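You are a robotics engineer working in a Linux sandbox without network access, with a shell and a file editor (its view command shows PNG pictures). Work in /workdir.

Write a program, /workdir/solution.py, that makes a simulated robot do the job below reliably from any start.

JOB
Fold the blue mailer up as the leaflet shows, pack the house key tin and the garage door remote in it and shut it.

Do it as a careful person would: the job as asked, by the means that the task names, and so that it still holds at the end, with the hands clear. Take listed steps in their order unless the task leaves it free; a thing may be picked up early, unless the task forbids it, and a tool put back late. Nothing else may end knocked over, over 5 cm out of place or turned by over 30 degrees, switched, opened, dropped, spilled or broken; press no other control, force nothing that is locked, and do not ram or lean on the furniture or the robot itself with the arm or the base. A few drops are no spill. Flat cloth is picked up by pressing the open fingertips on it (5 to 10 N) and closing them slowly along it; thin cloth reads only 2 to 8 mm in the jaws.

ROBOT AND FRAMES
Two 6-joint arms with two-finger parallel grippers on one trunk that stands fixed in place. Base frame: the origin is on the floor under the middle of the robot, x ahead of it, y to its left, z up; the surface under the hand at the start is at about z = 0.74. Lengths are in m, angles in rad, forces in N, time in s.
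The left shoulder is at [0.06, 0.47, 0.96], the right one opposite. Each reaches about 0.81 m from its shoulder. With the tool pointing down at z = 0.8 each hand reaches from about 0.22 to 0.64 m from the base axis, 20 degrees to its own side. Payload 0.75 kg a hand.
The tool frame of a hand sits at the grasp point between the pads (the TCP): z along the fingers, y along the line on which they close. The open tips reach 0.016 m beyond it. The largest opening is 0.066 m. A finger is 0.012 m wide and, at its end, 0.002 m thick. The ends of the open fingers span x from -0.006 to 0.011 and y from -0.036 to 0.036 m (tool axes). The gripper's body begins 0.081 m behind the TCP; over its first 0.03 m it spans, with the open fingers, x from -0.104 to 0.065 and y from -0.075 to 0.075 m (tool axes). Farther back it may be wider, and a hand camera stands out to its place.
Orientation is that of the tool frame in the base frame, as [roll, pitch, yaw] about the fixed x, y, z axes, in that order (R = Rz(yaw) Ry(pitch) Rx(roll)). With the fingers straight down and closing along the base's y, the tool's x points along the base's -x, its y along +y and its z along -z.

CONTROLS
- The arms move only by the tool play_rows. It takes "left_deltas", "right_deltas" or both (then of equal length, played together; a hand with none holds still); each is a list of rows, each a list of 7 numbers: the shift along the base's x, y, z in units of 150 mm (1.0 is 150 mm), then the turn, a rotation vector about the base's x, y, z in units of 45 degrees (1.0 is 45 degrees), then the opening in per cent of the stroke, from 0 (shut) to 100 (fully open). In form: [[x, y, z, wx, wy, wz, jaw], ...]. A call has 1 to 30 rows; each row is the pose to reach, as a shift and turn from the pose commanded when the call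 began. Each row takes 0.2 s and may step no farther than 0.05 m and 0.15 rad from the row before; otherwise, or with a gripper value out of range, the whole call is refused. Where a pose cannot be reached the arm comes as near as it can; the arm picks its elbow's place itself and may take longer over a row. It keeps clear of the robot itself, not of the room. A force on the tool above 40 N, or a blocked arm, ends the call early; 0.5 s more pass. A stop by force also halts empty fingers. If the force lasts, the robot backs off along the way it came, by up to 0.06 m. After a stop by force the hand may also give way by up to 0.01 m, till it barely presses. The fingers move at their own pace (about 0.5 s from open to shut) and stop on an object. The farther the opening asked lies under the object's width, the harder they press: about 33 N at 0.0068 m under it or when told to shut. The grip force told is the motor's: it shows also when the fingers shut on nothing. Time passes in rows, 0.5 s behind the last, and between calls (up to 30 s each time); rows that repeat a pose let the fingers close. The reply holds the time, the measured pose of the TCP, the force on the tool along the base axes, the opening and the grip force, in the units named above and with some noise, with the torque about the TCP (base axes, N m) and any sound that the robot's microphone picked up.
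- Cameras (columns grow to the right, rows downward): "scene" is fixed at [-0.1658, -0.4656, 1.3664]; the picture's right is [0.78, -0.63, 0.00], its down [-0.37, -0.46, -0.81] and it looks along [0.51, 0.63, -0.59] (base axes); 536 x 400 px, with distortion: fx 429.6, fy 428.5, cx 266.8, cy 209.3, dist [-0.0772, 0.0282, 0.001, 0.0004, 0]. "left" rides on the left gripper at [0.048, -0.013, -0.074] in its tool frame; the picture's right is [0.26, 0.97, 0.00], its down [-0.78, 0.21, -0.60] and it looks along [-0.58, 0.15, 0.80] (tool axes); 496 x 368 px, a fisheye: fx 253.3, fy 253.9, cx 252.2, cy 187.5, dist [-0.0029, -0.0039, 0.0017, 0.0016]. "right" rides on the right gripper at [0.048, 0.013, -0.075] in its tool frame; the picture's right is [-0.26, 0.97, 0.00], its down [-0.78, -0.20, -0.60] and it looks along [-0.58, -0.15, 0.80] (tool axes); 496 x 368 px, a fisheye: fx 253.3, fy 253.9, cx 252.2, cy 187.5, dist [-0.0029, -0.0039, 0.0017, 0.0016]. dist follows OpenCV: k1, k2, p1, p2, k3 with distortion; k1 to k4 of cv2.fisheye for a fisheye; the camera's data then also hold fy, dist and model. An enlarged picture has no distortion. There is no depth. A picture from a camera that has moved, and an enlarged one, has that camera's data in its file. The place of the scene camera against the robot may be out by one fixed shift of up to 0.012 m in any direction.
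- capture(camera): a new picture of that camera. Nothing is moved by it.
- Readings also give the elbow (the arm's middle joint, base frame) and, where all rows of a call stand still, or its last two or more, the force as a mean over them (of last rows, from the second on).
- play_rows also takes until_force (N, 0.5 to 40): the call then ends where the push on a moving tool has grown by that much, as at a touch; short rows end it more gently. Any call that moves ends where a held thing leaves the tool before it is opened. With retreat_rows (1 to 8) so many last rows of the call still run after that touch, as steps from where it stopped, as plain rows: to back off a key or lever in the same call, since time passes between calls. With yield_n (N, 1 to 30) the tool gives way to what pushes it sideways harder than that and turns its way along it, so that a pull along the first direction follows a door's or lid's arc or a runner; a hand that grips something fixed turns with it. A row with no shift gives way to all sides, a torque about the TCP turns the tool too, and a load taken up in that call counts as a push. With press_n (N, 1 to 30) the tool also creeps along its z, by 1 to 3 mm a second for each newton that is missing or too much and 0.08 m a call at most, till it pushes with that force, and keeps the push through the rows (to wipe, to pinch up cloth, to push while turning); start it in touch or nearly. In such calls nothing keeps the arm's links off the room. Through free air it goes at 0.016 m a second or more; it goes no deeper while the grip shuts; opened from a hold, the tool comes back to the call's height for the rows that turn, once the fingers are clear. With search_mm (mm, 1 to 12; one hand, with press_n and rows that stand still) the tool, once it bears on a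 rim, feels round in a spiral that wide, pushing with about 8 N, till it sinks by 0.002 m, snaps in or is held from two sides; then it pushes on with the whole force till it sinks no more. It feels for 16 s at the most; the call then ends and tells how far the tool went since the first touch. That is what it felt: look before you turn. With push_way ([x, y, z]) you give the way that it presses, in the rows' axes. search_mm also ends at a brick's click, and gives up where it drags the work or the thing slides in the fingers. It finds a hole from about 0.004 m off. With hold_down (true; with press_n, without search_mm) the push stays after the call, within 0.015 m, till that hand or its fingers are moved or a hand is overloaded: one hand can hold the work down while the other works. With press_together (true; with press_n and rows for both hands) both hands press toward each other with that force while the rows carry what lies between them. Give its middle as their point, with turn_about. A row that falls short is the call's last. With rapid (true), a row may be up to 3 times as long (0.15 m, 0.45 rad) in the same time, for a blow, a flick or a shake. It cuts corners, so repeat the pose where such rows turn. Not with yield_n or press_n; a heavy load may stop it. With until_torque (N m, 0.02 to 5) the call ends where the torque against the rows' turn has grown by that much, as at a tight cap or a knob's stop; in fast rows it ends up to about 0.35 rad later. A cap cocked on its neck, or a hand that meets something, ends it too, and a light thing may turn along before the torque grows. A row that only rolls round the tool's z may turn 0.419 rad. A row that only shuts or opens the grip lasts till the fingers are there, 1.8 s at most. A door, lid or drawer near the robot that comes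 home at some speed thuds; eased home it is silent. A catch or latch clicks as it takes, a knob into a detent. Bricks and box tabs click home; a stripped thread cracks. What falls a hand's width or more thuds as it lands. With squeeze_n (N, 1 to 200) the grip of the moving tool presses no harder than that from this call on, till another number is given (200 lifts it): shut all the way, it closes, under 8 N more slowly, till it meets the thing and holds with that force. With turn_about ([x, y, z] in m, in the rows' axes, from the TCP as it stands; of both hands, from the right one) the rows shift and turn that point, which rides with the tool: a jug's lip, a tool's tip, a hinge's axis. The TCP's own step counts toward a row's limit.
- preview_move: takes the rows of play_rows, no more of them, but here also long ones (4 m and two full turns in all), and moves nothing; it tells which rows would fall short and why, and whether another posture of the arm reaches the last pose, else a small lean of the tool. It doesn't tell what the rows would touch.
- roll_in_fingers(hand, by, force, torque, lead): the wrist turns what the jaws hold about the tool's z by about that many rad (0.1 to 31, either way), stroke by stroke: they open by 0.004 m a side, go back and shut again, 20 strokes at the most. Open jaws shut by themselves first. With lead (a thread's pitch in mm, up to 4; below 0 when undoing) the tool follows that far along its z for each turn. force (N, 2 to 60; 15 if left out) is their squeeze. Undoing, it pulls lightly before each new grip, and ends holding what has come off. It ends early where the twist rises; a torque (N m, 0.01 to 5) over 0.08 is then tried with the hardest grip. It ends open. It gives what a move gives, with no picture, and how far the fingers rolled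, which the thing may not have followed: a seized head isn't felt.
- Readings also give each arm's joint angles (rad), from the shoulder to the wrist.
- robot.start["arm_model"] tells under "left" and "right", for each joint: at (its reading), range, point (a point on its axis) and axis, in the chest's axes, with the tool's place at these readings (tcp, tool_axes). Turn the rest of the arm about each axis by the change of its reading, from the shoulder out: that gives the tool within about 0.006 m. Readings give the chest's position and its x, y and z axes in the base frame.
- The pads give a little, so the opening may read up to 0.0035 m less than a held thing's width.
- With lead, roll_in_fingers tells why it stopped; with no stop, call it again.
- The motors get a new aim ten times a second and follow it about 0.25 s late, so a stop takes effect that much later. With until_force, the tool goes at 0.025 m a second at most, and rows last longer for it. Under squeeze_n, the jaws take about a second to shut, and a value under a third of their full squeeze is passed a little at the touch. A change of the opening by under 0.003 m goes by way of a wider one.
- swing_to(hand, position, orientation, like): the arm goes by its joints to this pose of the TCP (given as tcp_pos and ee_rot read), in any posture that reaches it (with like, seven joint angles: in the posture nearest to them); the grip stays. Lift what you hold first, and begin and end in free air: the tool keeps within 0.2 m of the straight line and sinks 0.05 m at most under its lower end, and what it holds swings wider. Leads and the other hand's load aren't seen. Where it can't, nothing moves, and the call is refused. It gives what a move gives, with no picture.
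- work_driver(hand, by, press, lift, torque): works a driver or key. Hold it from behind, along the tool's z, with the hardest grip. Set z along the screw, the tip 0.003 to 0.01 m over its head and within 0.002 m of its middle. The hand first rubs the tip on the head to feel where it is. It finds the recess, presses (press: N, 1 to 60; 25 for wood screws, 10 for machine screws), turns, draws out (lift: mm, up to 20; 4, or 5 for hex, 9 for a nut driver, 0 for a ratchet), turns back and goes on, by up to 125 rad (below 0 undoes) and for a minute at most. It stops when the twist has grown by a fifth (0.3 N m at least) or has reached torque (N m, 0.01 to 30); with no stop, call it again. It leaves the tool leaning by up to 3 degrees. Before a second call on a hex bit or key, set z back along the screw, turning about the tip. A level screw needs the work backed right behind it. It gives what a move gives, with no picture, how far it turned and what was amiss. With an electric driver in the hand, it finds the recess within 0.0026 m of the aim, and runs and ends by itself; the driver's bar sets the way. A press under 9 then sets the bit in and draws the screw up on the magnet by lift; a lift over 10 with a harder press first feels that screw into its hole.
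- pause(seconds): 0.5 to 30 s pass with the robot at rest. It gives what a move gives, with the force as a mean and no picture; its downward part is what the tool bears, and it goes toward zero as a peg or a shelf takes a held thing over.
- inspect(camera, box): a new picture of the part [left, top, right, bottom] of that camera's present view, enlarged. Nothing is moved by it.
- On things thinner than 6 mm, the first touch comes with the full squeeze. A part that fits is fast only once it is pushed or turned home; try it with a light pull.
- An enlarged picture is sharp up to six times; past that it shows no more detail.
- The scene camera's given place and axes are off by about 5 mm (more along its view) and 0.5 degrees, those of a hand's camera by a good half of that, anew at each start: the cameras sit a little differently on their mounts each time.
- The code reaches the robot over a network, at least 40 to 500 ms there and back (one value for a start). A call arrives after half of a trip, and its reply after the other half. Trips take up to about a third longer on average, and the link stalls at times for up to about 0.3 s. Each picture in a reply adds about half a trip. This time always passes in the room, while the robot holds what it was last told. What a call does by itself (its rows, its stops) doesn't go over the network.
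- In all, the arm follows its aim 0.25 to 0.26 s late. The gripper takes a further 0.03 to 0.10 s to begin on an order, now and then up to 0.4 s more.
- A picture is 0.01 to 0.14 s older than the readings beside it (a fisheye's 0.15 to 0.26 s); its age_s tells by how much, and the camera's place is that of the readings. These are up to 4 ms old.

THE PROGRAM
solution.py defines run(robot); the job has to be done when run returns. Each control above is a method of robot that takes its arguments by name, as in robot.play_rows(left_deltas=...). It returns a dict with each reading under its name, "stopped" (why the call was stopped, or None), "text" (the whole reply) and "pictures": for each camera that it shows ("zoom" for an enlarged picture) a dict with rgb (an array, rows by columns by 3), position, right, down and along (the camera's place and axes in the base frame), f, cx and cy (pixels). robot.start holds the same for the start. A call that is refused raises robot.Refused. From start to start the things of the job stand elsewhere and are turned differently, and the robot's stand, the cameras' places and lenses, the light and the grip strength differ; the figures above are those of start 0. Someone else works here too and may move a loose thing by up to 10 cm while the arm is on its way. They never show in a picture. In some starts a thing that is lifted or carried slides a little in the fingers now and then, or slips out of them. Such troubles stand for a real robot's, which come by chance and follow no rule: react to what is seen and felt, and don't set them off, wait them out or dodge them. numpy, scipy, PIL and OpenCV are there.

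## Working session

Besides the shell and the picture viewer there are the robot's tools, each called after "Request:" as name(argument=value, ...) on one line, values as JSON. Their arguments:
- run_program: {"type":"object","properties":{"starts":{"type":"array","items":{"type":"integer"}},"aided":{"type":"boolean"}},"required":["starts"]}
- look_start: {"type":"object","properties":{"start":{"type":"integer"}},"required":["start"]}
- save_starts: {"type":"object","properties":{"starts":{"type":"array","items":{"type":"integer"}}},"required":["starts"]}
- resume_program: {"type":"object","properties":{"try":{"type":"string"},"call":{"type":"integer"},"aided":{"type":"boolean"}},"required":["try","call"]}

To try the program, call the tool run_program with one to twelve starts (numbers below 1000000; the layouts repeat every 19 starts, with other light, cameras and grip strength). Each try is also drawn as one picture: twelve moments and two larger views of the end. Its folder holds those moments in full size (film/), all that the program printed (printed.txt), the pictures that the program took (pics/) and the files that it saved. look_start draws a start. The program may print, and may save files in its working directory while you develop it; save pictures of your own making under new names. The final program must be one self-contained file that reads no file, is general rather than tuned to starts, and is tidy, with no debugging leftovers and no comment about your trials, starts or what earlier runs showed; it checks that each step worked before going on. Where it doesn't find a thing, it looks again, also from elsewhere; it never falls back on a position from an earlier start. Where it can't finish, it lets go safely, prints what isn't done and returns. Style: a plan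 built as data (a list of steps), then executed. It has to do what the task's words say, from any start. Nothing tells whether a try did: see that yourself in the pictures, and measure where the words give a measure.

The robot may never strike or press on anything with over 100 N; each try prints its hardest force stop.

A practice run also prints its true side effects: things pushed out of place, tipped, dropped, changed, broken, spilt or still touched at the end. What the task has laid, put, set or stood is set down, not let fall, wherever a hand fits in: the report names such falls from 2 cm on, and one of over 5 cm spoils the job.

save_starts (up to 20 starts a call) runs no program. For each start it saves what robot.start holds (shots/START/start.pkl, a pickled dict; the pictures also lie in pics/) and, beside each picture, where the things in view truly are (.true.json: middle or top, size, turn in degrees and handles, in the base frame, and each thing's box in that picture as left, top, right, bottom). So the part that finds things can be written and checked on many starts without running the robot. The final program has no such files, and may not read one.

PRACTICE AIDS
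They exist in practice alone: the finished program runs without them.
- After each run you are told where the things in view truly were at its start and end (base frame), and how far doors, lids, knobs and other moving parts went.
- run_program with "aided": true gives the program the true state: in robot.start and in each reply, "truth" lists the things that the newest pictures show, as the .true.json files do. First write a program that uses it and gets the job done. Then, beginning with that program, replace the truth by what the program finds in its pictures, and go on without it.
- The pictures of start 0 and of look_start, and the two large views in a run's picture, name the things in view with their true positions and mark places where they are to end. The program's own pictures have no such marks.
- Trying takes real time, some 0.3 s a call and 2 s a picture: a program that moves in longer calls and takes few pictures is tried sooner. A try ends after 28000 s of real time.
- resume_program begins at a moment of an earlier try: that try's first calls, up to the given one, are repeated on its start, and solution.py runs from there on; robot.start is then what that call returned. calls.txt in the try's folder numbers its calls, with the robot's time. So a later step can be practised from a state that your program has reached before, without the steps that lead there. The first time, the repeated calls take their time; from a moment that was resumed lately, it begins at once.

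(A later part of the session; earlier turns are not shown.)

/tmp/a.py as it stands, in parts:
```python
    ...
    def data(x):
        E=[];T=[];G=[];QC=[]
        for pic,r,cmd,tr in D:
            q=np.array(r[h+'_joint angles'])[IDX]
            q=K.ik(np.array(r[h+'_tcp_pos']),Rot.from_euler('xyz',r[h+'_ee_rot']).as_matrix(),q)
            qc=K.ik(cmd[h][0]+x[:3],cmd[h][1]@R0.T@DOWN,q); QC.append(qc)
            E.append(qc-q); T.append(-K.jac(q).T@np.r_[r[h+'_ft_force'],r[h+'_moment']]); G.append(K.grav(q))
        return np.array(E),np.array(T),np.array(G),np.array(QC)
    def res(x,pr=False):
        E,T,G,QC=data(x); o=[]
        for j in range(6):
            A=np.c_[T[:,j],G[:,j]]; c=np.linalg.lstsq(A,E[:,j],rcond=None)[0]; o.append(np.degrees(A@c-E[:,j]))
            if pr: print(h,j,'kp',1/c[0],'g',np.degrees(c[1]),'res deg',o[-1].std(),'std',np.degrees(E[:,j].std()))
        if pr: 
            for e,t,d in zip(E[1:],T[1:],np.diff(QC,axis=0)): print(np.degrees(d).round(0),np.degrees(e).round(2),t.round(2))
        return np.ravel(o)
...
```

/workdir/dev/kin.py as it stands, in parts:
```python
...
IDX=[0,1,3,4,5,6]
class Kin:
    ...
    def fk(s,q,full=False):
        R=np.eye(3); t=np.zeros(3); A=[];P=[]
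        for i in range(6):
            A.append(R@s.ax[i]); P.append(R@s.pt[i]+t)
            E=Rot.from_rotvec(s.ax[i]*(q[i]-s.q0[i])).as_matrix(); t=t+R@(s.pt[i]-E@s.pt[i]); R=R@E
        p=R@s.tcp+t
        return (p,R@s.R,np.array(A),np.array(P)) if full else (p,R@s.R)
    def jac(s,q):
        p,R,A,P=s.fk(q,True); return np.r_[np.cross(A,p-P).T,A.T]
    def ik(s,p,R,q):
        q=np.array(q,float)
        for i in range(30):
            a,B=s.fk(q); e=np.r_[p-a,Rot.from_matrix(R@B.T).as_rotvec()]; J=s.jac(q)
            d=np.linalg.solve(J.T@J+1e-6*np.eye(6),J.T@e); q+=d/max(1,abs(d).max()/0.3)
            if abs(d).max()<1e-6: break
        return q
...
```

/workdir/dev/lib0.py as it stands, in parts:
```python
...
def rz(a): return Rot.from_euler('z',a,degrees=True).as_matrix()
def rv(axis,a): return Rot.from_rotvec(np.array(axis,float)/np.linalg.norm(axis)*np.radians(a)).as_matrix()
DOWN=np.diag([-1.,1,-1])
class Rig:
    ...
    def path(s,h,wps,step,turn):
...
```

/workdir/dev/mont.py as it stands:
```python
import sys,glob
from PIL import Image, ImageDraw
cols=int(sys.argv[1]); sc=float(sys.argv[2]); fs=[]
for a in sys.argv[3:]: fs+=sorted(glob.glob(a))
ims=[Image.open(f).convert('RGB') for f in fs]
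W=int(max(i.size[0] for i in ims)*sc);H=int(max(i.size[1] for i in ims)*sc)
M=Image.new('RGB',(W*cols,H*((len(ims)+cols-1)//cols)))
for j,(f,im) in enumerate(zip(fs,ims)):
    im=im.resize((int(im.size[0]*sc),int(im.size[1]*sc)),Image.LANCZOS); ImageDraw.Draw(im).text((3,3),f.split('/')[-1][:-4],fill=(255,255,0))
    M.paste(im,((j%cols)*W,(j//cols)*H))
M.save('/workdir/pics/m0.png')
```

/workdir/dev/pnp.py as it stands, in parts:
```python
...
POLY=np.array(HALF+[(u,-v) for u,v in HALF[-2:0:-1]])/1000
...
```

```bash
cd /workdir; python3 - <<'EOF'
s=open('/tmp/a.py').read()
s=s.replace("T.append(-K.jac(q).T@np.r_[r[h+'_ft_force'],r[h+'_moment']])","p,R,A,P=K.fk(q,True); T.append(-np.r_[np.cross(A[:3],P[4]-P[:3])@r[h+'_ft_force'],A[3:]@r[h+'_moment']])")
s=s.replace("A=np.c_[T[:,j],G[:,j]]","A=np.c_[T[:,j],G[:,j]*(j in (4,))]").replace("print(np.degrees(d)","h=='left' and print(np.degrees(d)")
open('/tmp/a.py','w').write(s)
EOF
python3 /tmp/a.py
```

```text
[1.5787 1.7228 0.6522]
left 0 kp 77.07322644871326 g 0.0 res deg 0.2089432682249285 std 0.2252266839514317
left 1 kp 47.15653015097372 g 0.0 res deg 0.43194382779145163 std 0.973871938334628
left 2 kp 93.66746823383964 g 0.0 res deg 0.4677499767005137 std 0.5295859475094967
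left 3 kp 7.035287447793873 g 0.0 res deg 0.40504360443372417 std 0.4993678308256424
left 4 kp -6637.38078679203 g -2.5314590479313415 res deg 0.7053303147427875 std 0.6585683209399547
left 5 kp -6.3437962612565215 g 0.0 res deg 0.48186704638515104 std 0.5447649201789031
[  5. -14.  16.  -8.  14.  72.] [ 0.09 -1.24  0.35 -0.22 -1.06  0.21] [ 0.03 -0.74  0.44  0.02 -0.    0.01]
[  6.  13. -15. -14. -12.   1.] [ 0.26  0.37 -0.39 -1.42 -1.31  1.21] [ 0.08  0.94 -0.27 -0.03 -0.12 -0.02]
[-1. -8. -4.  0. 28. 96.] [-0.55 -1.66 -0.69  0.19  0.28 -0.44] [-0.13 -1.13 -0.75  0.05  0.08  0.01]
[  -4.    4.   -3.   22.   -7. -110.] [-0.17  0.12  0.07 -0.25 -1.01 -0.19] [ 0.15  0.6  -0.3   0.03  0.08  0.01]
[ -5.   3.  -7. -18.  14.  52.] [-0.32  0.76 -1.09 -0.6   0.26  0.15] [-0.01  0.72 -0.48 -0.01  0.14 -0.03]
[ 12. -15.  26. -11. -21.  19.] [ 0.22 -1.63  0.29 -1.14 -0.42  1.17] [ 0.15 -0.81  0.58 -0.07 -0.17 -0.03]
[ -9.  12. -18.  13.  12.  21.] [-0.42  0.54 -0.7   0.04  0.07 -0.05] [-0.11  0.66 -0.71  0.04  0.11  0.04]
[  4.   2.  -1. -13. -17.  12.] [-0.14  0.47 -0.81 -0.13 -0.16 -0.24] [-0.01  0.07 -0.31 -0.06 -0.13 -0.06]
[-12.   1.   2.   9.  18.  14.] [-0.5   0.91 -0.64  0.16 -0.07 -0.28] [ 0.01  0.27 -0.11  0.08  0.13  0.05]
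[  2.   2.   1.   0.  -1. -46.] [-0.03  0.8  -0.44 -0.45 -0.06 -0.05] [ 0.06  0.29  0.2  -0.    0.04 -0.01]
[  7.   5. -11.  -4. -13.  45.] [-0.12  0.52 -1.35 -0.11  0.3  -0.03] [-0.25  0.98 -0.31 -0.05 -0.1  -0.04]
[ -0. -22.  23.  15.   9. -99.] [-0.09 -1.35  0.19 -0.37 -0.52 -0.38] [ 0.28 -1.39  0.15 -0.02  0.07 -0.  ]
[ -9.   6.  13.  30. -24. -18.] [-0.33  0.86 -0.16 -0.1  -0.82 -0.38] [-0.25  0.71  0.75  0.01 -0.14  0.03]
[ 14.  12. -29. -40.  28.  81.] [-0.08  0.71 -0.66 -0.32 -0.13  0.23] [ 0.06  0.22 -0.8  -0.02  0.13 -0.01]
[  3.  -2.   1.   1.  -2. -74.] [ 0.21 -1.1   0.13 -0.81 -1.04  0.56] [ 0.1  -0.31 -0.18  0.03  0.07 -0.  ]
[-11.  -7.  13.  -9. -20.  33.] [-0.1  -1.65  0.   -1.06 -0.6   1.03] [-0.21 -0.85  0.38 -0.06 -0.12 -0.05]
[-1.  3.  2. 28.  2. 11.] [-0.2   0.81 -0.27 -0.22 -0.39 -0.08] [ 0.    0.5   0.33 -0.03 -0.03 -0.01]
[ 10.   2. -19. -16.  25. -96.] [ 0.08 -0.12  0.47 -0.46 -1.81 -0.11] [-0.18  0.24 -0.75 -0.03  0.14 -0.03]
[-8. -1.  9. -3. -6. 38.] [-0.08 -1.33  0.69 -0.73 -1.62  0.41] [-0.14 -0.78  0.53 -0.02 -0.09 -0.02]
[ 4.4221 -1.0533  7.9718]
right 0 kp 63.40136064663182 g 0.0 res deg 0.24250127102829322 std 0.2867520299428405
right 1 kp 40.456564267229474 g 0.0 res deg 0.3953188879478091 std 0.9790187488667194
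right 2 kp 71.56476066298262 g 0.0 res deg 0.4673247180660879 std 0.5692437458124721
right 3 kp 22.190269754154794 g 0.0 res deg 0.8059316546056281 std 0.8123522607583271
right 4 kp 10.678797621740397 g -0.11118284235149335 res deg 0.5621517605864225 std 0.7464776343441566
right 5 kp -3.6809110184897182 g 0.0 res deg 0.7904494849879854 std 0.8254930821619031
```

```bash
cd /workdir
cat > dev/e3.py <<'EOF'
def tool(az,tilt,roll):
    return rz(az)@rv([0,1,0],-tilt)@rz(roll)@DOWN
def run(robot):
    g=Rig(robot); log=[]
    for h in g.cmd: g.cmd[h]=(g.cmd[h][0],DOWN)
    def rec(tag): log.append((tag,dict(g.cmd),{k:v for k,v in g.r.items() if k not in('pictures','truth')}))
    P={'left':np.array([0.33,0.15,0.82]),'right':np.array([0.33,-0.15,0.82])}; R={'left':tool(-70,30,0),'right':tool(70,30,0)}
    def go(d,w=(0,0,0),**kw):
        g.go(**{h:[(P[h]+d,Rot.from_rotvec(np.radians(w)).as_matrix()@R[h],0)] for h in P},**kw)
    go(np.zeros(3)); rec('in')
    for i in range(3): g.r=robot.pause(seconds=1); rec('pause')
    for ax in (2,0,1):
        for s in [1,2,3,4,5,6,5,4,3,2,1,0,-1,0,1,2]:
            go(np.eye(3)[ax]*s*0.005); rec('xyz'[ax]+str(s))
        go(np.zeros(3))
    for ax in (0,1,2):
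        for s in [1,2,3,2,1,0,-1,0]:
            go(np.zeros(3),np.eye(3)[ax]*s*1.5); rec('w'+'xyz'[ax]+str(s))
    for s in list(range(40,120,8))+list(range(112,30,-8)):
        go(np.array([0,0,-s/1000])); rec('d%d'%s)
    pickle.dump((robot.start['arm_model'],log),open('log.pkl','wb'))
EOF
cat dev/lib0.py dev/e3.py > solution.py
```

```text
(no output)
```

Request:
run_program(starts=[11])

```text
start 11: the program ran to its end; ended at 100 s after 100 calls; force stops 9, the hardest at 59 N; side effects: none; picture: runs/006_start11/film.png
truly, at the start (base frame, m): blue mailer middle [0.37, 0.053, 0.741], turned -97.0 degrees; house key tin middle [0.443, 0.358, 0.748], turned 157.0 degrees; blue mailer inside top [0.373, 0.052, 0.743], turned -97.0 degrees; garage door remote middle [0.381, -0.262, 0.748], turned -5.0 degrees; blue mailer right wall top middle [0.353, -0.091, 0.741], turned to -0.0 degrees (shut 90.0, open 0.0); blue mailer right outer wall middle [0.356, -0.059, 0.741], turned to -0.0 degrees (shut 90.0, open 0.0); blue mailer right inner wall middle [0.349, -0.122, 0.741], turned to -0.0 degrees (shut 90.0, open 0.0); blue mailer right front ear middle [0.284, -0.038, 0.741], turned to -0.0 degrees (shut 90.0, open 0.0); blue mailer right back ear middle [0.431, -0.055, 0.741], turned to 0.0 degrees (shut 90.0, open 0.0); blue mailer front wall middle [0.295, 0.062, 0.741], turned to 0.0 degrees (shut 90.0, open 0.0); blue mailer back wall middle [0.445, 0.044, 0.741], turned to -0.0 degrees (shut 90.0, open 0.0); blue mailer right lid wing middle [0.507, -0.057, 0.741], turned to 0.0 degrees (shut 90.0, open 0.0); blue mailer lid middle [0.518, 0.035, 0.741], turned to -0.0 degrees (shut 90.0, open 0.0); blue mailer left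 front ear middle [0.308, 0.161, 0.741], turned to -0.0 degrees (shut 90.0, open 0.0); blue mailer left outer wall middle [0.383, 0.164, 0.741], turned to -0.0 degrees (shut 90.0, open 0.0); blue mailer left wall top middle [0.387, 0.197, 0.741], turned to -0.0 degrees (shut 90.0, open 0.0)
truly, at the end (base frame, m): blue mailer middle [0.369, 0.068, 0.742], turned -95.0 degrees; house key tin middle [0.443, 0.358, 0.748], turned 157.0 degrees; blue mailer inside top [0.373, 0.067, 0.743], turned -95.0 degrees; garage door remote middle [0.381, -0.262, 0.748], turned -5.0 degrees; blue mailer left front ear middle [0.304, 0.174, 0.742], turned to 1.3 degrees (shut 90.0, open 0.0); blue mailer right inner wall middle [0.353, -0.108, 0.742], turned to -0.0 degrees (shut 90.0, open 0.0); blue mailer left outer wall middle [0.379, 0.18, 0.742], turned to 0.1 degrees (shut 90.0, open 0.0); blue mailer left wall top middle [0.382, 0.212, 0.742], turned to -0.0 degrees (shut 90.0, open 0.0); blue mailer right wall top middle [0.356, -0.077, 0.742], turned to -0.0 degrees (shut 90.0, open 0.0); blue mailer front wall middle [0.294, 0.074, 0.742], turned to 0.3 degrees (shut 90.0, open 0.0); blue mailer left inner wall middle [0.385, 0.243, 0.742], turned to -0.0 degrees (shut 90.0, open 0.0); blue mailer right outer wall middle [0.359, -0.045, 0.742], turned to 0.0 degrees (shut 90.0, open 0.0); blue mailer left back ear middle [0.452, 0.161, 0.742], turned to 0.1 degrees (shut 90.0, open 0.0); blue mailer right front ear middle [0.287, -0.025, 0.742], turned to 0.0 degrees (shut 90.0, open 0.0); blue mailer back wall middle [0.445, 0.061, 0.742], turned to -0.1 degrees (shut 90.0, open 0.0); blue mailer right back ear middle [0.434, -0.039, 0.742], turned to 0.0 degrees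 (shut 90.0, open 0.0)
truly, parts that move: blue mailer right wall top turns from 90 (shut) to 0 (open) degrees: -0 at the start, -0.2 to -0 on the way, -0 at the end; blue mailer right outer wall turns from 90 (shut) to 0 (open) degrees: -0 at the start, -0 to -0 on the way, 0 at the end; blue mailer right inner wall turns from 90 (shut) to 0 (open) degrees: -0 at the start, -0 to -0 on the way, -0 at the end; blue mailer right front ear turns from 90 (shut) to 0 (open) degrees: -0 at the start, -0 to -0 on the way, 0 at the end; blue mailer right back ear turns from 90 (shut) to 0 (open) degrees: 0 at the start, 0 to 0 on the way, 0 at the end; blue mailer front wall turns from 90 (shut) to 0 (open) degrees: 0 at the start, 0 to 0.4 on the way, 0.3 at the end; blue mailer back wall turns from 90 (shut) to 0 (open) degrees: -0 at the start, -0.2 to -0 on the way, -0.1 at the end; blue mailer right lid wing turns from 90 (shut) to 0 (open) degrees: 0 at the start, 0 to 0 on the way, 0 at the end
STOPPED stopped in row 1 (right hand): the force on the tool passed its limit at 44 N (the readings are from after the stop); the commanded pose is now the measured one
STOPPED stopped in row 2 (right hand): the force on the tool passed its limit at 48 N (the readings are from after the stop); the commanded pose is now the measured one
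STOPPED stopped in row 2 (right hand): the force on the tool passed its limit at 47 N (the readings are from after the stop); the commanded pose is now the measured one
STOPPED stopped in row 2 (right hand): the force on the tool passed its limit at 47 N (the readings are from after the stop); the commanded pose is now the measured one
STOPPED stopped in row 2 (right hand): the force on the tool passed its limit at 59 N (the readings are from after the stop); the commanded pose is now the measured one
STOPPED stopped in row 2 (right hand): the force on the tool passed its limit at 51 N (the readings are from after the stop); the commanded pose is now the measured one
STOPPED stopped in row 2 (right hand): the force on the tool passed its limit at 46 N (the readings are from after the stop); the commanded pose is now the measured one
STOPPED stopped in row 2 (right hand): the force on the tool passed its limit at 54 N (the readings are from after the stop); the commanded pose is now the measured one
STOPPED stopped in row 1 (right hand): the force on the tool passed its limit at 41 N (the readings are from after the stop); the commanded pose is now the measured one
```

```bash
cd /workdir; cat > /tmp/a.py <<'EOF'
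import sys; sys.path.insert(0,'/workdir/dev')
from kin import *
am,log=pickle.load(open('runs/006_start11/log.pkl','rb'))
h='left'; K=Kin(am[h],np.array([0,0,0.96]))
f=lambda a,n=2:' '.join('%6.*f'%(n,x) for x in a)
for tag,cmd,r in log:
    if tag[0] in 'yw' and tag[:2] not in('wx',): continue
    q=np.array(r[h+'_joint angles'])[IDX]
    q=K.ik(np.array(r[h+'_tcp_pos']),Rot.from_euler('xyz',r[h+'_ee_rot']).as_matrix(),q); qc=K.ik(*cmd[h],q)
    if tag=='in': q0=q
    print('%5s'%tag,f(np.degrees(q-q0)[:5],1),'|',f(np.degrees(qc-q)),'|',f((r[h+'_tcp_pos']-cmd[h][0])*1000,0),'|',f(r[h+'_ft_force'],0))
EOF
python3 /tmp/a.py | sed 's/  */ /g'
```

```text
 in 0.0 0.0 0.0 0.0 0.0 | 0.11 0.82 0.27 1.36 -1.34 -1.30 | -1 -1 6 | 0 -1 2
pause -0.0 0.0 0.1 0.2 -0.1 | 0.12 0.80 0.18 1.12 -1.25 -1.10 | -1 -1 6 | 1 0 2
pause -0.1 0.1 0.1 0.2 0.0 | 0.17 0.77 0.14 1.17 -1.37 -1.09 | -2 -1 5 | -0 -0 2
pause -0.1 0.1 0.2 0.4 -0.1 | 0.17 0.75 0.05 0.96 -1.25 -0.96 | -2 -0 5 | -0 0 1
 z1 -0.1 0.1 0.1 -1.9 0.2 | 0.21 -0.07 0.04 0.92 -0.96 -0.80 | -2 2 -1 | 0 -0 -2
 z2 -0.2 -0.0 0.2 -3.9 0.9 | 0.34 -0.75 -0.19 0.61 -1.04 -0.43 | -4 4 -7 | -0 0 -2
 z3 -0.2 -0.4 0.1 -5.9 1.5 | 0.29 -1.17 -0.25 0.52 -0.96 -0.39 | -5 5 -10 | 1 -1 -4
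 z4 -0.2 -1.3 0.1 -7.9 2.3 | 0.35 -1.01 -0.42 0.58 -1.05 -0.55 | -5 6 -10 | 1 -1 -4
 z5 -0.2 -2.0 0.1 -9.3 2.8 | 0.30 -1.05 -0.62 0.23 -0.89 -0.21 | -6 6 -11 | 1 0 -4
 z6 -0.2 -2.8 -0.3 -11.2 3.7 | 0.35 -1.03 -0.46 0.40 -1.05 -0.36 | -5 6 -11 | 0 0 -4
 z5 -0.2 -2.8 -0.3 -10.0 3.5 | 0.33 -0.26 -0.20 0.92 -1.53 -0.85 | -5 4 -4 | 2 -0 -1
 z4 -0.2 -2.9 -0.2 -8.1 2.6 | 0.32 0.52 -0.12 0.77 -1.40 -0.65 | -3 2 2 | 1 0 -0
 z3 -0.2 -2.6 -0.3 -6.5 2.1 | 0.29 1.07 0.12 1.19 -1.56 -1.05 | -1 1 7 | 1 0 2
 z2 -0.2 -1.8 -0.1 -4.4 1.2 | 0.29 1.06 0.10 1.13 -1.36 -0.99 | -1 0 7 | 1 0 2
 z1 -0.2 -0.9 0.1 -1.7 0.6 | 0.35 0.92 0.02 0.72 -1.35 -0.51 | -1 1 6 | 1 -0 2
 z0 -0.2 -0.1 0.2 0.2 -0.1 | 0.28 0.92 0.06 1.11 -1.27 -1.05 | -1 0 6 | 1 -0 1
 z-1 -0.2 0.5 0.3 2.0 -0.5 | 0.28 1.14 0.04 1.86 -1.38 -1.82 | -1 0 7 | 1 0 1
 z0 -0.2 0.4 0.4 0.8 -0.5 | 0.28 0.39 -0.17 0.60 -0.79 -0.59 | -1 2 1 | 1 0 1
 z1 -0.2 0.4 0.4 -1.6 0.1 | 0.30 -0.43 -0.23 0.54 -0.80 -0.47 | -3 4 -5 | 0 -1 -2
 z2 -0.1 0.4 0.4 -3.3 0.6 | 0.25 -1.15 -0.43 0.06 -0.70 -0.01 | -5 5 -11 | 1 -2 -3
 x1 -0.6 0.3 0.1 -0.5 0.1 | 0.07 1.00 -0.64 1.26 -0.93 -1.23 | -4 3 3 | -2 2 0
 x2 -1.1 0.6 -0.5 -0.6 0.6 | 0.07 1.11 -0.83 0.66 -0.88 -0.79 | -5 3 3 | -3 1 1
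 x3 -1.8 1.2 -1.5 -1.1 1.1 | 0.13 1.02 -0.75 0.62 -0.88 -0.55 | -4 3 3 | -2 2 1
 x4 -2.3 1.6 -2.3 -1.9 1.6 | 0.11 1.11 -0.76 0.80 -0.86 -0.86 | -4 3 4 | -2 2 1
 x5 -2.8 1.9 -3.0 -2.5 2.1 | 0.07 1.25 -0.88 0.78 -0.92 -0.78 | -5 3 4 | -3 2 1
 x6 -3.3 2.6 -3.9 -2.7 2.5 | -0.00 1.06 -0.89 0.39 -0.75 -0.42 | -5 3 3 | -3 3 0
 x5 -3.2 2.6 -3.9 -2.4 2.6 | 0.47 0.58 -0.07 0.73 -1.36 -0.52 | -1 2 3 | 2 -1 1
 x4 -2.6 2.6 -3.1 -2.5 2.2 | 0.40 0.11 0.07 1.38 -1.49 -1.02 | -2 3 -0 | 3 -0 0
 x3 -2.2 2.6 -2.2 -1.3 1.6 | 0.57 -0.39 0.01 0.83 -1.42 -0.67 | -2 4 -4 | 3 -3 -0
 x2 -1.5 2.5 -1.3 -1.1 1.0 | 0.41 -0.80 -0.06 1.25 -1.30 -1.00 | -4 5 -7 | 3 -2 -2
 x1 -1.1 2.3 -0.7 -0.4 0.7 | 0.63 -1.06 0.13 1.11 -1.49 -0.67 | -3 5 -8 | 3 -1 -2
 x0 -0.4 2.0 0.0 0.2 0.0 | 0.54 -1.18 0.24 1.20 -1.37 -0.99 | -3 4 -9 | 3 -2 -2
 x-1 -0.0 1.4 0.9 0.6 -0.3 | 0.75 -1.05 0.22 1.40 -1.53 -1.02 | -2 5 -8 | 4 -3 -2
 x0 -0.1 1.4 0.9 0.6 -0.5 | 0.20 -0.55 -0.68 0.79 -0.89 -0.78 | -7 6 -8 | -1 -0 -1
 x1 -0.7 1.3 0.3 -0.1 0.1 | 0.19 -0.05 -0.83 0.86 -0.90 -0.72 | -7 6 -5 | -2 -0 -1
 x2 -1.3 1.4 -0.8 -0.7 0.6 | 0.24 0.39 -0.62 0.79 -0.94 -0.65 | -5 4 -1 | -2 1 -0
 wx1 0.1 0.2 0.1 -6.0 0.1 | 0.60 0.66 -0.59 -0.03 -1.15 0.03 | -3 5 1 | -2 1 -0
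 wx2 0.7 0.2 -0.7 -12.1 0.6 | 0.52 0.70 -0.59 -0.92 -1.05 1.17 | -3 4 2 | -2 3 0
 wx3 1.3 0.2 -1.3 -17.8 1.2 | 0.54 0.76 -0.85 -1.61 -0.79 1.88 | -3 5 1 | -1 2 0
 wx2 1.1 0.2 -1.2 -14.4 1.1 | 0.13 0.73 -0.11 1.32 -1.52 -1.13 | -3 2 3 | -1 -0 1
 wx1 0.6 0.3 -0.7 -7.4 0.4 | 0.04 0.57 0.21 1.38 -1.46 -0.93 | -3 -0 4 | 1 -1 1
 wx0 -0.1 0.3 0.0 -0.9 0.3 | 0.17 0.56 0.26 2.24 -1.59 -1.94 | -2 0 3 | 1 -1 -0
 wx-1 -0.6 0.2 0.8 6.7 0.0 | 0.14 0.66 0.21 2.30 -1.39 -2.04 | -2 -0 4 | 1 -2 2
 wx0 -0.6 0.3 0.8 2.2 0.0 | 0.75 0.56 -0.53 -0.86 -1.35 1.20 | -2 4 1 | -2 2 1
 d40 -0.5 6.5 0.5 21.1 -3.1 | 0.56 1.15 0.17 4.91 -1.53 -4.24 | 0 0 7 | 0 1 1
 d48 -0.5 7.9 0.6 27.4 -3.6 | 0.56 1.17 -0.01 4.42 -1.25 -3.88 | 0 1 7 | 0 1 2
 d56 -0.3 9.2 0.6 32.3 -4.0 | 0.46 1.28 -0.10 5.40 -1.01 -5.04 | -0 1 7 | 1 -0 1
 d64 -0.3 10.7 0.6 38.3 -4.1 | 0.42 1.30 -0.28 5.24 -0.91 -5.07 | -1 1 7 | -1 1 5
 d72 -0.4 11.2 0.6 43.8 -3.9 | 0.48 2.29 -0.49 5.36 -0.91 -4.97 | 1 -1 14 | -8 14 20
 d80 -0.5 11.4 0.5 47.8 -3.7 | 0.00 0.00 0.00 0.00 0.00 -0.00 | 0 0 0 | 1 -1 5
 d88 -0.6 12.0 0.3 55.2 -4.0 | -0.00 -0.00 -0.00 -0.00 -0.00 0.00 | 0 0 0 | 2 -1 5
 d96 -0.9 12.3 0.3 59.7 -3.8 | -0.00 -0.00 -0.00 -0.00 -0.00 0.00 | 0 0 0 | 3 -0 5
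 d104 -1.2 12.6 0.3 62.7 -3.4 | 0.00 0.00 0.00 0.00 0.00 -0.00 | 0 0 0 | 0 5 8
 d112 -1.0 13.5 -0.8 65.0 -2.3 | -0.00 -0.00 -0.00 -0.00 -0.00 0.00 | 0 0 0 | 1 -1 5
 d112 -1.0 13.4 -0.3 68.2 -2.5 | -0.00 0.00 -0.00 -0.00 0.00 0.00 | 0 0 0 | -0 2 9
 d104 -0.9 13.5 -0.9 65.9 -3.2 | 0.00 0.00 0.00 0.00 0.00 -0.00 | 0 0 0 | -3 6 9
 d96 -1.0 13.5 -1.0 65.3 -3.2 | -0.00 -0.00 -0.00 -0.00 -0.00 0.00 | 0 0 0 | -4 6 10
 d88 -1.0 13.5 -1.5 60.8 -3.5 | 1.11 2.97 1.12 -1.35 -0.69 0.82 | 20 -10 28 | 9 1 24
 d80 -0.9 13.1 -1.5 59.0 -3.7 | -0.00 -0.00 -0.00 -0.00 -0.00 0.00 | 0 0 0 | -0 1 1
 d72 -0.3 12.2 -0.7 52.5 -4.3 | 0.43 1.22 0.80 -3.30 -0.49 2.66 | 11 -8 14 | 6 -6 9
 d64 -0.1 11.7 -0.3 47.1 -4.7 | 0.25 0.26 0.66 -3.58 -0.31 3.14 | 7 -5 6 | 4 -5 6
 d56 -0.1 11.1 -0.0 41.4 -4.8 | 0.25 -0.61 0.51 -3.64 -0.15 3.28 | 4 -2 -1 | 3 -3 2
 d48 -0.2 10.5 0.4 35.3 -4.9 | 0.29 -1.40 0.17 -3.49 0.07 3.32 | 1 2 -8 | 2 -2 -3
 d40 -0.1 9.1 0.7 29.8 -5.2 | 0.25 -1.44 -0.09 -3.75 0.57 3.60 | 1 4 -10 | 2 -2 -3
 d32 -0.2 7.7 0.8 24.0 -4.7 | 0.28 -1.50 -0.11 -3.64 0.55 3.53 | 0 4 -10 | 2 -2 -4
```

```bash
cd /workdir
cat > dev/lib1.py <<'EOF'
import numpy as np, json, cv2, pickle
from scipy.spatial.transform import Rotation as Rot
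np.set_printoptions(precision=4,suppress=True,linewidth=200)
def rz(a): return Rot.from_euler('z',a,degrees=True).as_matrix()
def rv(axis,a): return Rot.from_rotvec(np.array(axis,float)/np.linalg.norm(axis)*np.radians(a)).as_matrix()
DOWN=np.diag([-1.,1,-1])
IDX=[0,1,3,4,5,6]
PLAY=np.radians([.27,1.1,.5,.4,.35,.3])
def tool(az,tilt,roll): return rz(az)@rv([0,1,0],-tilt)@rz(roll)@DOWN
def project(c,P):
    d=(P-np.array(c['position']))@np.array([c['right'],c['down'],c['along']]).T
    x,y=d[...,0]/d[...,2],d[...,1]/d[...,2]; k=c.get('dist')
    if k is not None and c.get('model')=='fisheye':
        r=np.hypot(d[...,0],d[...,1]); t=np.arctan2(r,d[...,2]); t2=t*t
        g=t*(1+t2*(k[0]+t2*(k[1]+t2*(k[2]+t2*k[3]))))/np.maximum(r,1e-9); x,y=d[...,0]*g,d[...,1]*g
    elif k is not None:
        r2=x*x+y*y; g=1+r2*(k[0]+r2*(k[1]+r2*k[4]))
        x,y=x*g+2*k[2]*x*y+k[3]*(r2+2*x*x),y*g+k[2]*(r2+2*y*y)+2*k[3]*x*y
    return np.stack([c['f']*x+c['cx'],c.get('fy',c['f'])*y+c['cy']],-1)
def expm(a,t):
    K=np.array([[0,-a[2],a[1]],[a[2],0,-a[0]],[-a[1],a[0],0]]); return np.eye(3)+np.sin(t)*K+(1-np.cos(t))*K@K
class Arm:
    def __init__(s,name,r,am,off):
        m=am[name]; chest=np.array([0,0,0.96]); s.name=name
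        s.q0=np.array(m['at'])[IDX]; s.pt=np.array(m['point'])[IDX]+chest; s.ax=np.array(m['axis'])[IDX]; s.ax/=np.linalg.norm(s.ax,axis=1)[:,None]
        s.tcp=np.array(m['tcp'])+chest; s.R=Rot.from_matrix(np.array(m['tool_axes']).T).as_matrix(); s.lim=np.array(m['range'])[IDX]
        s.off=np.radians(off); s.read(r); s.qc=s.q.copy(); s.qp=s.q.copy(); s.jaw=min(66,s.gap*1000)
    def read(s,r):
        s.q=np.array(r[s.name+'_joint angles'])[IDX]; s.gap=r[s.name+'_finger_gap']; s.F=np.array(r[s.name+'_ft_force'])
    def fk(s,q,full=False):
        R=np.eye(3); t=np.zeros(3); A=[];P=[]
        for i in range(6):
            A.append(R@s.ax[i]); P.append(R@s.pt[i]+t)
            E=expm(s.ax[i],q[i]-s.q0[i]); t=t+R@(s.pt[i]-E@s.pt[i]); R=R@E
        p=R@s.tcp+t
        return (p,R@s.R,np.array(A),np.array(P)) if full else (p,R@s.R)
    def ik(s,p,R,q):
        q=np.array(q,float)
        for i in range(40):
            a,B,A,P=s.fk(q,True); e=np.r_[p-a,Rot.from_matrix(R@B.T).as_rotvec()]; J=np.r_[np.cross(A,a-P).T,A.T]
            d=np.linalg.solve(J.T@J+1e-5*np.eye(6),J.T@e); q+=d/max(1,abs(d).max()/0.3)
            if abs(d).max()<1e-5: break
        return q
    def tip(s,q=None):
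        p,R=s.fk((s.q if q is None else q)+s.off); return p+R[:,2]*0.016,R
    def solve(s,p,R,q): return s.ik(p-R[:,2]*0.016,R,q+s.off)-s.off
class Rig:
    def __init__(s,robot,cal,am=None,scene=None):
        s.robot=robot; s.r=robot.start; am=am or s.r['arm_model']
        s.arm={h:Arm(h,s.r,am,cal[h]) for h in ('left','right')}; s.seen=s.r.get('truth'); s.scene=scene or s.r['pictures']['scene']
        s.c=np.array([0.37,0.053,0.74]); s.B=rz(-7); s.n=0
    def frame(s):
        for t in s.seen or []:
            if t['name']=='blue mailer': s.c=np.array([*t['centre'][:2],0.74]); s.B=rz(t['yaw']+90)
    def path(s,a,wps,step,turn):
        q=a.qp.copy(); qc=a.qc.copy(); p,R=a.tip(q); j=a.jaw; out=[]
        for w in wps:
            p1=p if w[0] is None else s.c+s.B@np.array(w[0],float)/1000; R1=R if len(w)<2 or w[1] is None else s.B@w[1]; j1=j if len(w)<3 or w[2] is None else w[2]
            d=Rot.from_matrix(R1@R.T).as_rotvec()
            n=max(1,int(np.ceil(max(np.linalg.norm(p1-p)/step,np.linalg.norm(d)/turn))))
            for k in range(1,n+1):
                q1=a.solve(p+(p1-p)*k/n,Rot.from_rotvec(d*k/n).as_matrix()@R,q); dq=q1-q
                lead=qc-q; qc=q1+np.clip(lead+dq*6,-PLAY,PLAY); q=q1; out.append((q,qc,j1))
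                if (q<a.lim[:,0]).any() or (q>a.lim[:,1]).any(): raise RuntimeError('limit %s %s'%(a.name,np.degrees(q)))
            p,R,j=p1,R1,j1
        return out
    def go(s,left=None,right=None,step=0.025,turn=0.1,hold=0,**kw):
        P={h:s.path(s.arm[h],w,step,turn) for h,w in (('left',left),('right',right)) if w}
        n=max(len(p) for p in P.values())+hold
        for h in P: P[h]+=[P[h][-1]]*(n-len(P[h]))
        for i in range(0,n,30):
            args={}
            for h in P:
                a=s.arm[h]; p0,R0=a.fk(a.qc); rows=[]
                for q,qc,j in P[h][i:i+30]:
                    p,R=a.fk(qc); rows.append([float(x) for x in [*((p-p0)/0.15),*(Rot.from_matrix(R@R0.T).as_rotvec()/(np.pi/4)),min(100,j/0.66)]])
                args[h+'_deltas']=rows
            s.r=s.robot.play_rows(**args,**kw); s.n+=1
            for a in s.arm.values(): a.read(s.r)
            for h in P:
                a=s.arm[h]; a.qp,a.qc,a.jaw=P[h][i:i+30][-1]
                if 'now the measured' in s.r['text']: a.qc=a.q.copy(); a.qp=a.q.copy()
            if s.r['stopped']:
                print('STOPPED',s.r['stopped']); break
        return s.r
    def local(s,p): return s.B.T@(p-s.c)*1000
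    def show(s,h,tag=''):
        a=s.arm[h]; p,R=a.tip(); c,C=a.tip(a.qp)
        print('#%d'%s.n,tag,h[0],s.local(p).round(1),'err',(s.local(p)-s.local(c)).round(1),'dq',np.degrees(a.q-a.qp).round(1),'q5 %.0f'%np.degrees(a.q[4]),'F',(s.B.T@a.F).round(0),'gap',a.gap)
    def snap(s,cam,name=None,box=None):
        r=s.robot.inspect(camera=cam,box=[int(b) for b in box]) if box is not None else s.robot.capture(camera=cam); s.n+=1
        pic=r['pictures']['zoom' if box is not None else cam]
        if 'truth' in r: s.seen=r['truth']
        if name:
            cv2.imwrite(name+'.png',pic['rgb'][...,::-1])
            pickle.dump((pic,{k:v for k,v in s.r.items() if k!='pictures'},r.get('truth')),open(name+'.pkl','wb'))
        return pic
    def zoom(s,P,rad,name=None):
        c=s.scene; P=s.c+s.B@np.array(P)/1000
        uv=project(c,np.array([P]))[0]; k=c['f']*rad/1000/np.linalg.norm(P-c['position'])
        s.snap('scene',name,[max(0,uv[0]-k*1.33),max(0,uv[1]-k),min(536,uv[0]+k*1.33),min(400,uv[1]+k)]); s.angles(name)
    def angles(s,tag=''):
        print('  ',tag,' '.join('%s=%.0f'%(''.join(w[0] for w in t['name'].split()[2:]),t['now']) for t in sorted(s.seen or [],key=lambda t:t['name']) if 'now' in t and 'mailer' in t['name'] and abs(t['now'])>0.5),[(t['centre'],t['yaw'],t['tilt']) for t in s.seen or [] if t['name']=='blue mailer'])
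CAL11={'left':[-0.04,0.91,-0.52,-1.98,3.4,0.28],'right':[1.18,0,0.44,-2.45,-1.6,-0.14]}
def fing(p,R,y): return np.array(p,float)-R[:,1]*y
EOF
cat > dev/e4.py <<'EOF'
def run(robot):
    g=Rig(robot,CAL11); g.frame()
    RL=tool(-60,8,60)
    RR=tool(90,50,-90)   # fingers point to +v, close in the vertical plane
    y=33*np.sign(-RR[2,1])
    g.go(left=[((0,20,60),RL,0)],right=[((22,-200,150),),(fing((22,-225,40),RR,y),RR,66)]); g.show('left'); g.show('right')
    g.go(left=[((0,20,12),)]); g.show('left')
    r=g.go(left=[(None,)]*8,press_n=10,hold_down=True); g.show('left'); print(r['text'])
    g.go(right=[(fing((22,-222,8),RR,y),)]); g.show('right')
    for z in (5,3,1,-1,-3):
        g.go(right=[(fing((22,-222,z),RR,y),)],hold=2); g.show('right',z)
        if g.arm['right'].F[2]>6: break
    g.snap('right','a0')
    for v in (-210,-206,-203,-200,-197,-190):
        g.go(right=[(fing((22,v,z+1),RR,y),)],hold=2,step=0.003); g.show('right',v); g.snap('right','b%d'%-v); g.angles()
    for v,zz in ((-189,5),(-187,12),(-180,25)):
        g.go(right=[(fing((22,v,zz),RR,y),)],hold=2,step=0.003); g.show('right',v); g.snap('right','c%d'%zz); g.zoom((0,-150,0),100,'z%d'%zz)
    g.show('left')
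EOF
cat dev/lib1.py dev/e4.py > solution.py
```

```text
(no output)
```

Request:
run_program(starts=[11], aided=true)

```text
start 11: the program ran to its end; ended at 36 s after 31 calls; force stops 6, the hardest at 47 N; side effects: keybox is still touched; picture: runs/007_start11/film.png
truly, at the start (base frame, m): blue mailer middle [0.37, 0.053, 0.741], turned -97.0 degrees; house key tin middle [0.443, 0.358, 0.748], turned 157.0 degrees; blue mailer inside top [0.373, 0.052, 0.743], turned -97.0 degrees; garage door remote middle [0.381, -0.262, 0.748], turned -5.0 degrees; blue mailer right wall top middle [0.353, -0.091, 0.741], turned to -0.0 degrees (shut 90.0, open 0.0); blue mailer right outer wall middle [0.356, -0.059, 0.741], turned to -0.0 degrees (shut 90.0, open 0.0); blue mailer right inner wall middle [0.349, -0.122, 0.741], turned to -0.0 degrees (shut 90.0, open 0.0); blue mailer right front ear middle [0.284, -0.038, 0.741], turned to -0.0 degrees (shut 90.0, open 0.0); blue mailer right back ear middle [0.431, -0.055, 0.741], turned to 0.0 degrees (shut 90.0, open 0.0); blue mailer front wall middle [0.295, 0.062, 0.741], turned to 0.0 degrees (shut 90.0, open 0.0); blue mailer back wall middle [0.445, 0.044, 0.741], turned to -0.0 degrees (shut 90.0, open 0.0); blue mailer right lid wing middle [0.507, -0.057, 0.741], turned to 0.0 degrees (shut 90.0, open 0.0); blue mailer lid middle [0.518, 0.035, 0.741], turned to -0.0 degrees (shut 90.0, open 0.0); blue mailer left front ear middle [0.308, 0.161, 0.741], turned to -0.0 degrees (shut 90.0, open 0.0); blue mailer left outer wall middle [0.383, 0.164, 0.741], turned to -0.0 degrees (shut 90.0, open 0.0); blue mailer left wall top middle [0.387, 0.197, 0.741], turned to -0.0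 degrees (shut 90.0, open 0.0)
truly, at the end (base frame, m): blue mailer middle [0.374, 0.067, 0.741], turned -99.0 degrees; house key tin middle [0.443, 0.358, 0.748], turned 157.0 degrees; blue mailer inside top [0.377, 0.066, 0.743], turned -99.0 degrees; garage door remote middle [0.381, -0.262, 0.748], turned -5.0 degrees; blue mailer right inner wall middle [0.347, -0.107, 0.743], turned to 0.6 degrees (shut 90.0, open 0.0); blue mailer right wall top middle [0.352, -0.076, 0.742], turned to 0.6 degrees (shut 90.0, open 0.0); blue mailer front wall middle [0.299, 0.078, 0.742], turned to 0.1 degrees (shut 90.0, open 0.0); blue mailer back wall middle [0.448, 0.056, 0.741], turned to -0.0 degrees (shut 90.0, open 0.0); blue mailer right outer wall middle [0.357, -0.044, 0.742], turned to 0.2 degrees (shut 90.0, open 0.0); blue mailer left outer wall middle [0.39, 0.178, 0.742], turned to 0.0 degrees (shut 90.0, open 0.0); blue mailer right back ear middle [0.432, -0.043, 0.742], turned to 0.0 degrees (shut 90.0, open 0.0); blue mailer left front ear middle [0.315, 0.177, 0.742], turned to 0.0 degrees (shut 90.0, open 0.0); blue mailer left back ear middle [0.462, 0.155, 0.742], turned to 0.0 degrees (shut 90.0, open 0.0); blue mailer right front ear middle [0.285, -0.021, 0.742], turned to 0.0 degrees (shut 90.0, open 0.0); blue mailer left wall top middle [0.395, 0.21, 0.742], turned to -0.0 degrees (shut 90.0, open 0.0); blue mailer lid middle [0.521, 0.045, 0.742], turned to 0.0 degrees (shut 90.0, open 0.0)
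truly, parts that move: blue mailer right wall top turns from 90 (shut) to 0 (open) degrees: -0 at the start, -0 to 0.7 on the way, 0.6 at the end; blue mailer right outer wall turns from 90 (shut) to 0 (open) degrees: -0 at the start, -0 to 0.3 on the way, 0.2 at the end; blue mailer right inner wall turns from 90 (shut) to 0 (open) degrees: -0 at the start, -0 to 0.6 on the way, 0.6 at the end; blue mailer right front ear turns from 90 (shut) to 0 (open) degrees: -0 at the start, -0 to -0 on the way, 0 at the end; blue mailer right back ear turns from 90 (shut) to 0 (open) degrees: 0 at the start, 0 to 0 on the way, 0 at the end; blue mailer front wall turns from 90 (shut) to 0 (open) degrees: 0 at the start, 0 to 0.1 on the way, 0.1 at the end; blue mailer back wall turns from 90 (shut) to 0 (open) degrees: -0 at the start, -0 to -0 on the way, -0 at the end; blue mailer right lid wing turns from 90 (shut) to 0 (open) degrees: 0 at the start, 0 to 0 on the way, 0 at the end
nd): the force on the tool passed its limit at 44 N (the readings are from after the stop); the commanded pose is now the measured one
#11 -210 r [  21.3 -199.1   26.5] err [0. 0. 0.] dq [0. 0. 0. 0. 0. 0.] q5 42 F [-1. -2.  6.] gap 0.0658
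     [([0.371, 0.05, 0.741], -97.0, 0)]
STOPPED stopped in row 5 (right hand): the force on the tool passed its limit at 47 N (the readings are from after the stop); the commanded pose is now the measured one
#13 -206 r [  24.4 -197.1   26.1] err [0. 0. 0.] dq [0. 0. 0. 0. 0. 0.] q5 41 F [-1. -2.  7.] gap 0.0654
     [([0.371, 0.05, 0.741], -97.0, 0)]
STOPPED stopped in row 6 (right hand): the force on the tool passed its limit at 40 N (the readings are from after the stop); the commanded pose is now the measured one
#15 -203 r [  27.1 -194.1   26.9] err [0. 0. 0.] dq [0. 0. 0. 0. 0. 0.] q5 41 F [-0.  3.  2.] gap 0.0655
     [([0.372, 0.05, 0.741], -97.0, 0)]
STOPPED stopped in row 5 (right hand): the force on the tool passed its limit at 44 N (the readings are from after the stop); the commanded pose is now the measured one
#17 -200 r [  28.4 -193.6   26.6] err [0. 0. 0.] dq [0. 0. 0. 0. 0. 0.] q5 41 F [-1. -1.  3.] gap 0.0655
     [([0.372, 0.05, 0.741], -97.0, 0)]
STOPPED stopped in row 6 (right hand): the force on the tool passed its limit at 47 N (the readings are from after the stop); the commanded pose is now the measured one
#19 -197 r [  29.7 -191.5   26.7] err [0. 0. 0.] dq [0. 0. 0. 0. 0. 0.] q5 40 F [-1. -1.  3.] gap 0.0655
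     [([0.372, 0.05, 0.741], -97.0, 0)]
STOPPED stopped in row 6 (right hand): the force on the tool passed its limit at 46 N (the readings are from after the stop); the commanded pose is now the measured one
#21 -190 r [  31.3 -189.8   26.1] err [0. 0. 0.] dq [0. 0. 0. 0. 0. 0.] q5 39 F [-2. -2.  5.] gap 0.0656
     [([0.372, 0.049, 0.741], -97.0, 0)]
#23 -189 r [  21.9 -169.6   29.1] err [-0.1 -1.9 -1.2] dq [-0.  -0.1  0.3  0.4 -0.3 -0.4] q5 37 F [ 0. -0. -2.] gap 0.0658
   z5 riw=1 rwt=1 [([0.373, 0.067, 0.741], -99.0, 0)]
#26 -187 r [  20.7 -166.6   35.7] err [-1.3 -0.8 -1.6] dq [ 0.1 -0.  -0.  -0.8 -0.5 -0.2] q5 36 F [ 0. -2. -3.] gap 0.0658
   z12 riw=1 rwt=1 [([0.374, 0.067, 0.741], -99.0, 0)]
#29 -180 r [  20.  -159.9   48.1] err [-2.  -1.1 -2.1] dq [ 0.2 -0.   0.2 -0.3 -0.5 -0.6] q5 35 F [ 0. -0. -3.] gap 0.0658
   z25 riw=1 rwt=1 [([0.374, 0.067, 0.741], -99.0, 0)]
#31  l [-6.2 21.1  0.5] err [ -6.2   1.1 -11.5] dq [ 0.3  0.7  1.3  0.3 -1.8 -0.5] q5 39 F [-1.  0. -1.] gap 0.0001
```

```bash
cd /workdir; R=$(ls -d runs/* | tail -1); cat $R/printed.txt | sed 's/  */ /g' | grep -v '^left_\|^right_\|^chest'; python3 dev/mont.py 4 0.8 "$R/[abcz]*.png"
```

```text
#1 l [-5.1 21.1 55. ] err [-5.1 1.1 -5. ] dq [ 0.2 -0.1 1.3 0.3 -1. 0. ] q5 46 F [-2. 2. 2.] gap 0.0001
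#1 r [ 18.6 -206.1 65.3] err [-3.4 -2.3 0. ] dq [ 0.1 -0.4 1. 0.8 -0. -0.3] q5 41 F [0. 1. 2.] gap 0.0658
#2 l [-7.9 23.3 6.3] err [-7.9 3.3 -5.7] dq [ 0.2 -0.2 1.7 0.5 -0.9 -0.5] q5 40 F [ 0. -0. 1.] gap 0.0001
#3 l [-6.4 21.3 1.3] err [ -6.4 1.3 -10.7] dq [ 0.2 0.6 1.4 0.7 -1.7 -0.7] q5 39 F [-4. 5. 12.] gap 0.0001
t: 7.0
left joints allow a turn about the tool's z of: [3.665, -2.269]
#4 r [ 19.3 -200.7 33.7] err [-2.7 0. 0.5] dq [ 0.1 -0.1 0.6 1. 0.4 -0.1] q5 42 F [-2. -3. 3.] gap 0.0658
#5 5 r [ 19.7 -200.3 31.8] err [-2.3 0.5 1.5] dq [ 0.2 -0.2 0.6 1. 0.3 -0.1] q5 42 F [-1. -1. 3.] gap 0.0658
#6 3 r [ 19.8 -200.4 28.8] err [-2.2 0.4 0.5] dq [ 0.2 -0.1 0.5 0.9 0.2 0.1] q5 42 F [-2. -1. 3.] gap 0.0658
#7 1 r [ 19.7 -199.8 27.5] err [-2.3 1. 1.2] dq [ 0.3 -0.2 0.5 1.3 0.2 -0.1] q5 42 F [-1. -2. 1.] gap 0.0658
#8 -1 r [ 19.7 -199.4 26.9] err [-2.3 1.3 2.6] dq [ 0.3 -0.4 0.5 0.9 0.3 0.3] q5 42 F [-3. -3. 6.] gap 0.0657
#9 -3 r [ 20. -199.6 26.7] err [-2. 1.2 4.5] dq [ 0.2 -0.7 0.6 0.7 0.4 0.7] q5 42 F [-5. -9. 11.] gap 0.0658
STOPPED stopped in row 6 (right hand): the force on the tool passed its limit at 44 N (the readings are from after the stop); the commanded pose is now the measured one
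#11 -210 r [ 21.3 -199.1 26.5] err [0. 0. 0.] dq [0. 0. 0. 0. 0. 0.] q5 42 F [-1. -2. 6.] gap 0.0658
 [([0.371, 0.05, 0.741], -97.0, 0)]
STOPPED stopped in row 5 (right hand): the force on the tool passed its limit at 47 N (the readings are from after the stop); the commanded pose is now the measured one
#13 -206 r [ 24.4 -197.1 26.1] err [0. 0. 0.] dq [0. 0. 0. 0. 0. 0.] q5 41 F [-1. -2. 7.] gap 0.0654
 [([0.371, 0.05, 0.741], -97.0, 0)]
STOPPED stopped in row 6 (right hand): the force on the tool passed its limit at 40 N (the readings are from after the stop); the commanded pose is now the measured one
#15 -203 r [ 27.1 -194.1 26.9] err [0. 0. 0.] dq [0. 0. 0. 0. 0. 0.] q5 41 F [-0. 3. 2.] gap 0.0655
 [([0.372, 0.05, 0.741], -97.0, 0)]
STOPPED stopped in row 5 (right hand): the force on the tool passed its limit at 44 N (the readings are from after the stop); the commanded pose is now the measured one
#17 -200 r [ 28.4 -193.6 26.6] err [0. 0. 0.] dq [0. 0. 0. 0. 0. 0.] q5 41 F [-1. -1. 3.] gap 0.0655
 [([0.372, 0.05, 0.741], -97.0, 0)]
STOPPED stopped in row 6 (right hand): the force on the tool passed its limit at 47 N (the readings are from after the stop); the commanded pose is now the measured one
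#19 -197 r [ 29.7 -191.5 26.7] err [0. 0. 0.] dq [0. 0. 0. 0. 0. 0.] q5 40 F [-1. -1. 3.] gap 0.0655
 [([0.372, 0.05, 0.741], -97.0, 0)]
STOPPED stopped in row 6 (right hand): the force on the tool passed its limit at 46 N (the readings are from after the stop); the commanded pose is now the measured one
#21 -190 r [ 31.3 -189.8 26.1] err [0. 0. 0.] dq [0. 0. 0. 0. 0. 0.] q5 39 F [-2. -2. 5.] gap 0.0656
 [([0.372, 0.049, 0.741], -97.0, 0)]
#23 -189 r [ 21.9 -169.6 29.1] err [-0.1 -1.9 -1.2] dq [-0. -0.1 0.3 0.4 -0.3 -0.4] q5 37 F [ 0. -0. -2.] gap 0.0658
 z5 riw=1 rwt=1 [([0.373, 0.067, 0.741], -99.0, 0)]
#26 -187 r [ 20.7 -166.6 35.7] err [-1.3 -0.8 -1.6] dq [ 0.1 -0. -0. -0.8 -0.5 -0.2] q5 36 F [ 0. -2. -3.] gap 0.0658
 z12 riw=1 rwt=1 [([0.374, 0.067, 0.741], -99.0, 0)]
#29 -180 r [ 20. -159.9 48.1] err [-2. -1.1 -2.1] dq [ 0.2 -0. 0.2 -0.3 -0.5 -0.6] q5 35 F [ 0. -0. -3.] gap 0.0658
 z25 riw=1 rwt=1 [([0.374, 0.067, 0.741], -99.0, 0)]
#31 l [-6.2 21.1 0.5] err [ -6.2 1.1 -11.5] dq [ 0.3 0.7 1.3 0.3 -1.8 -0.5] q5 39 F [-1. 0. -1.] gap 0.0001
```

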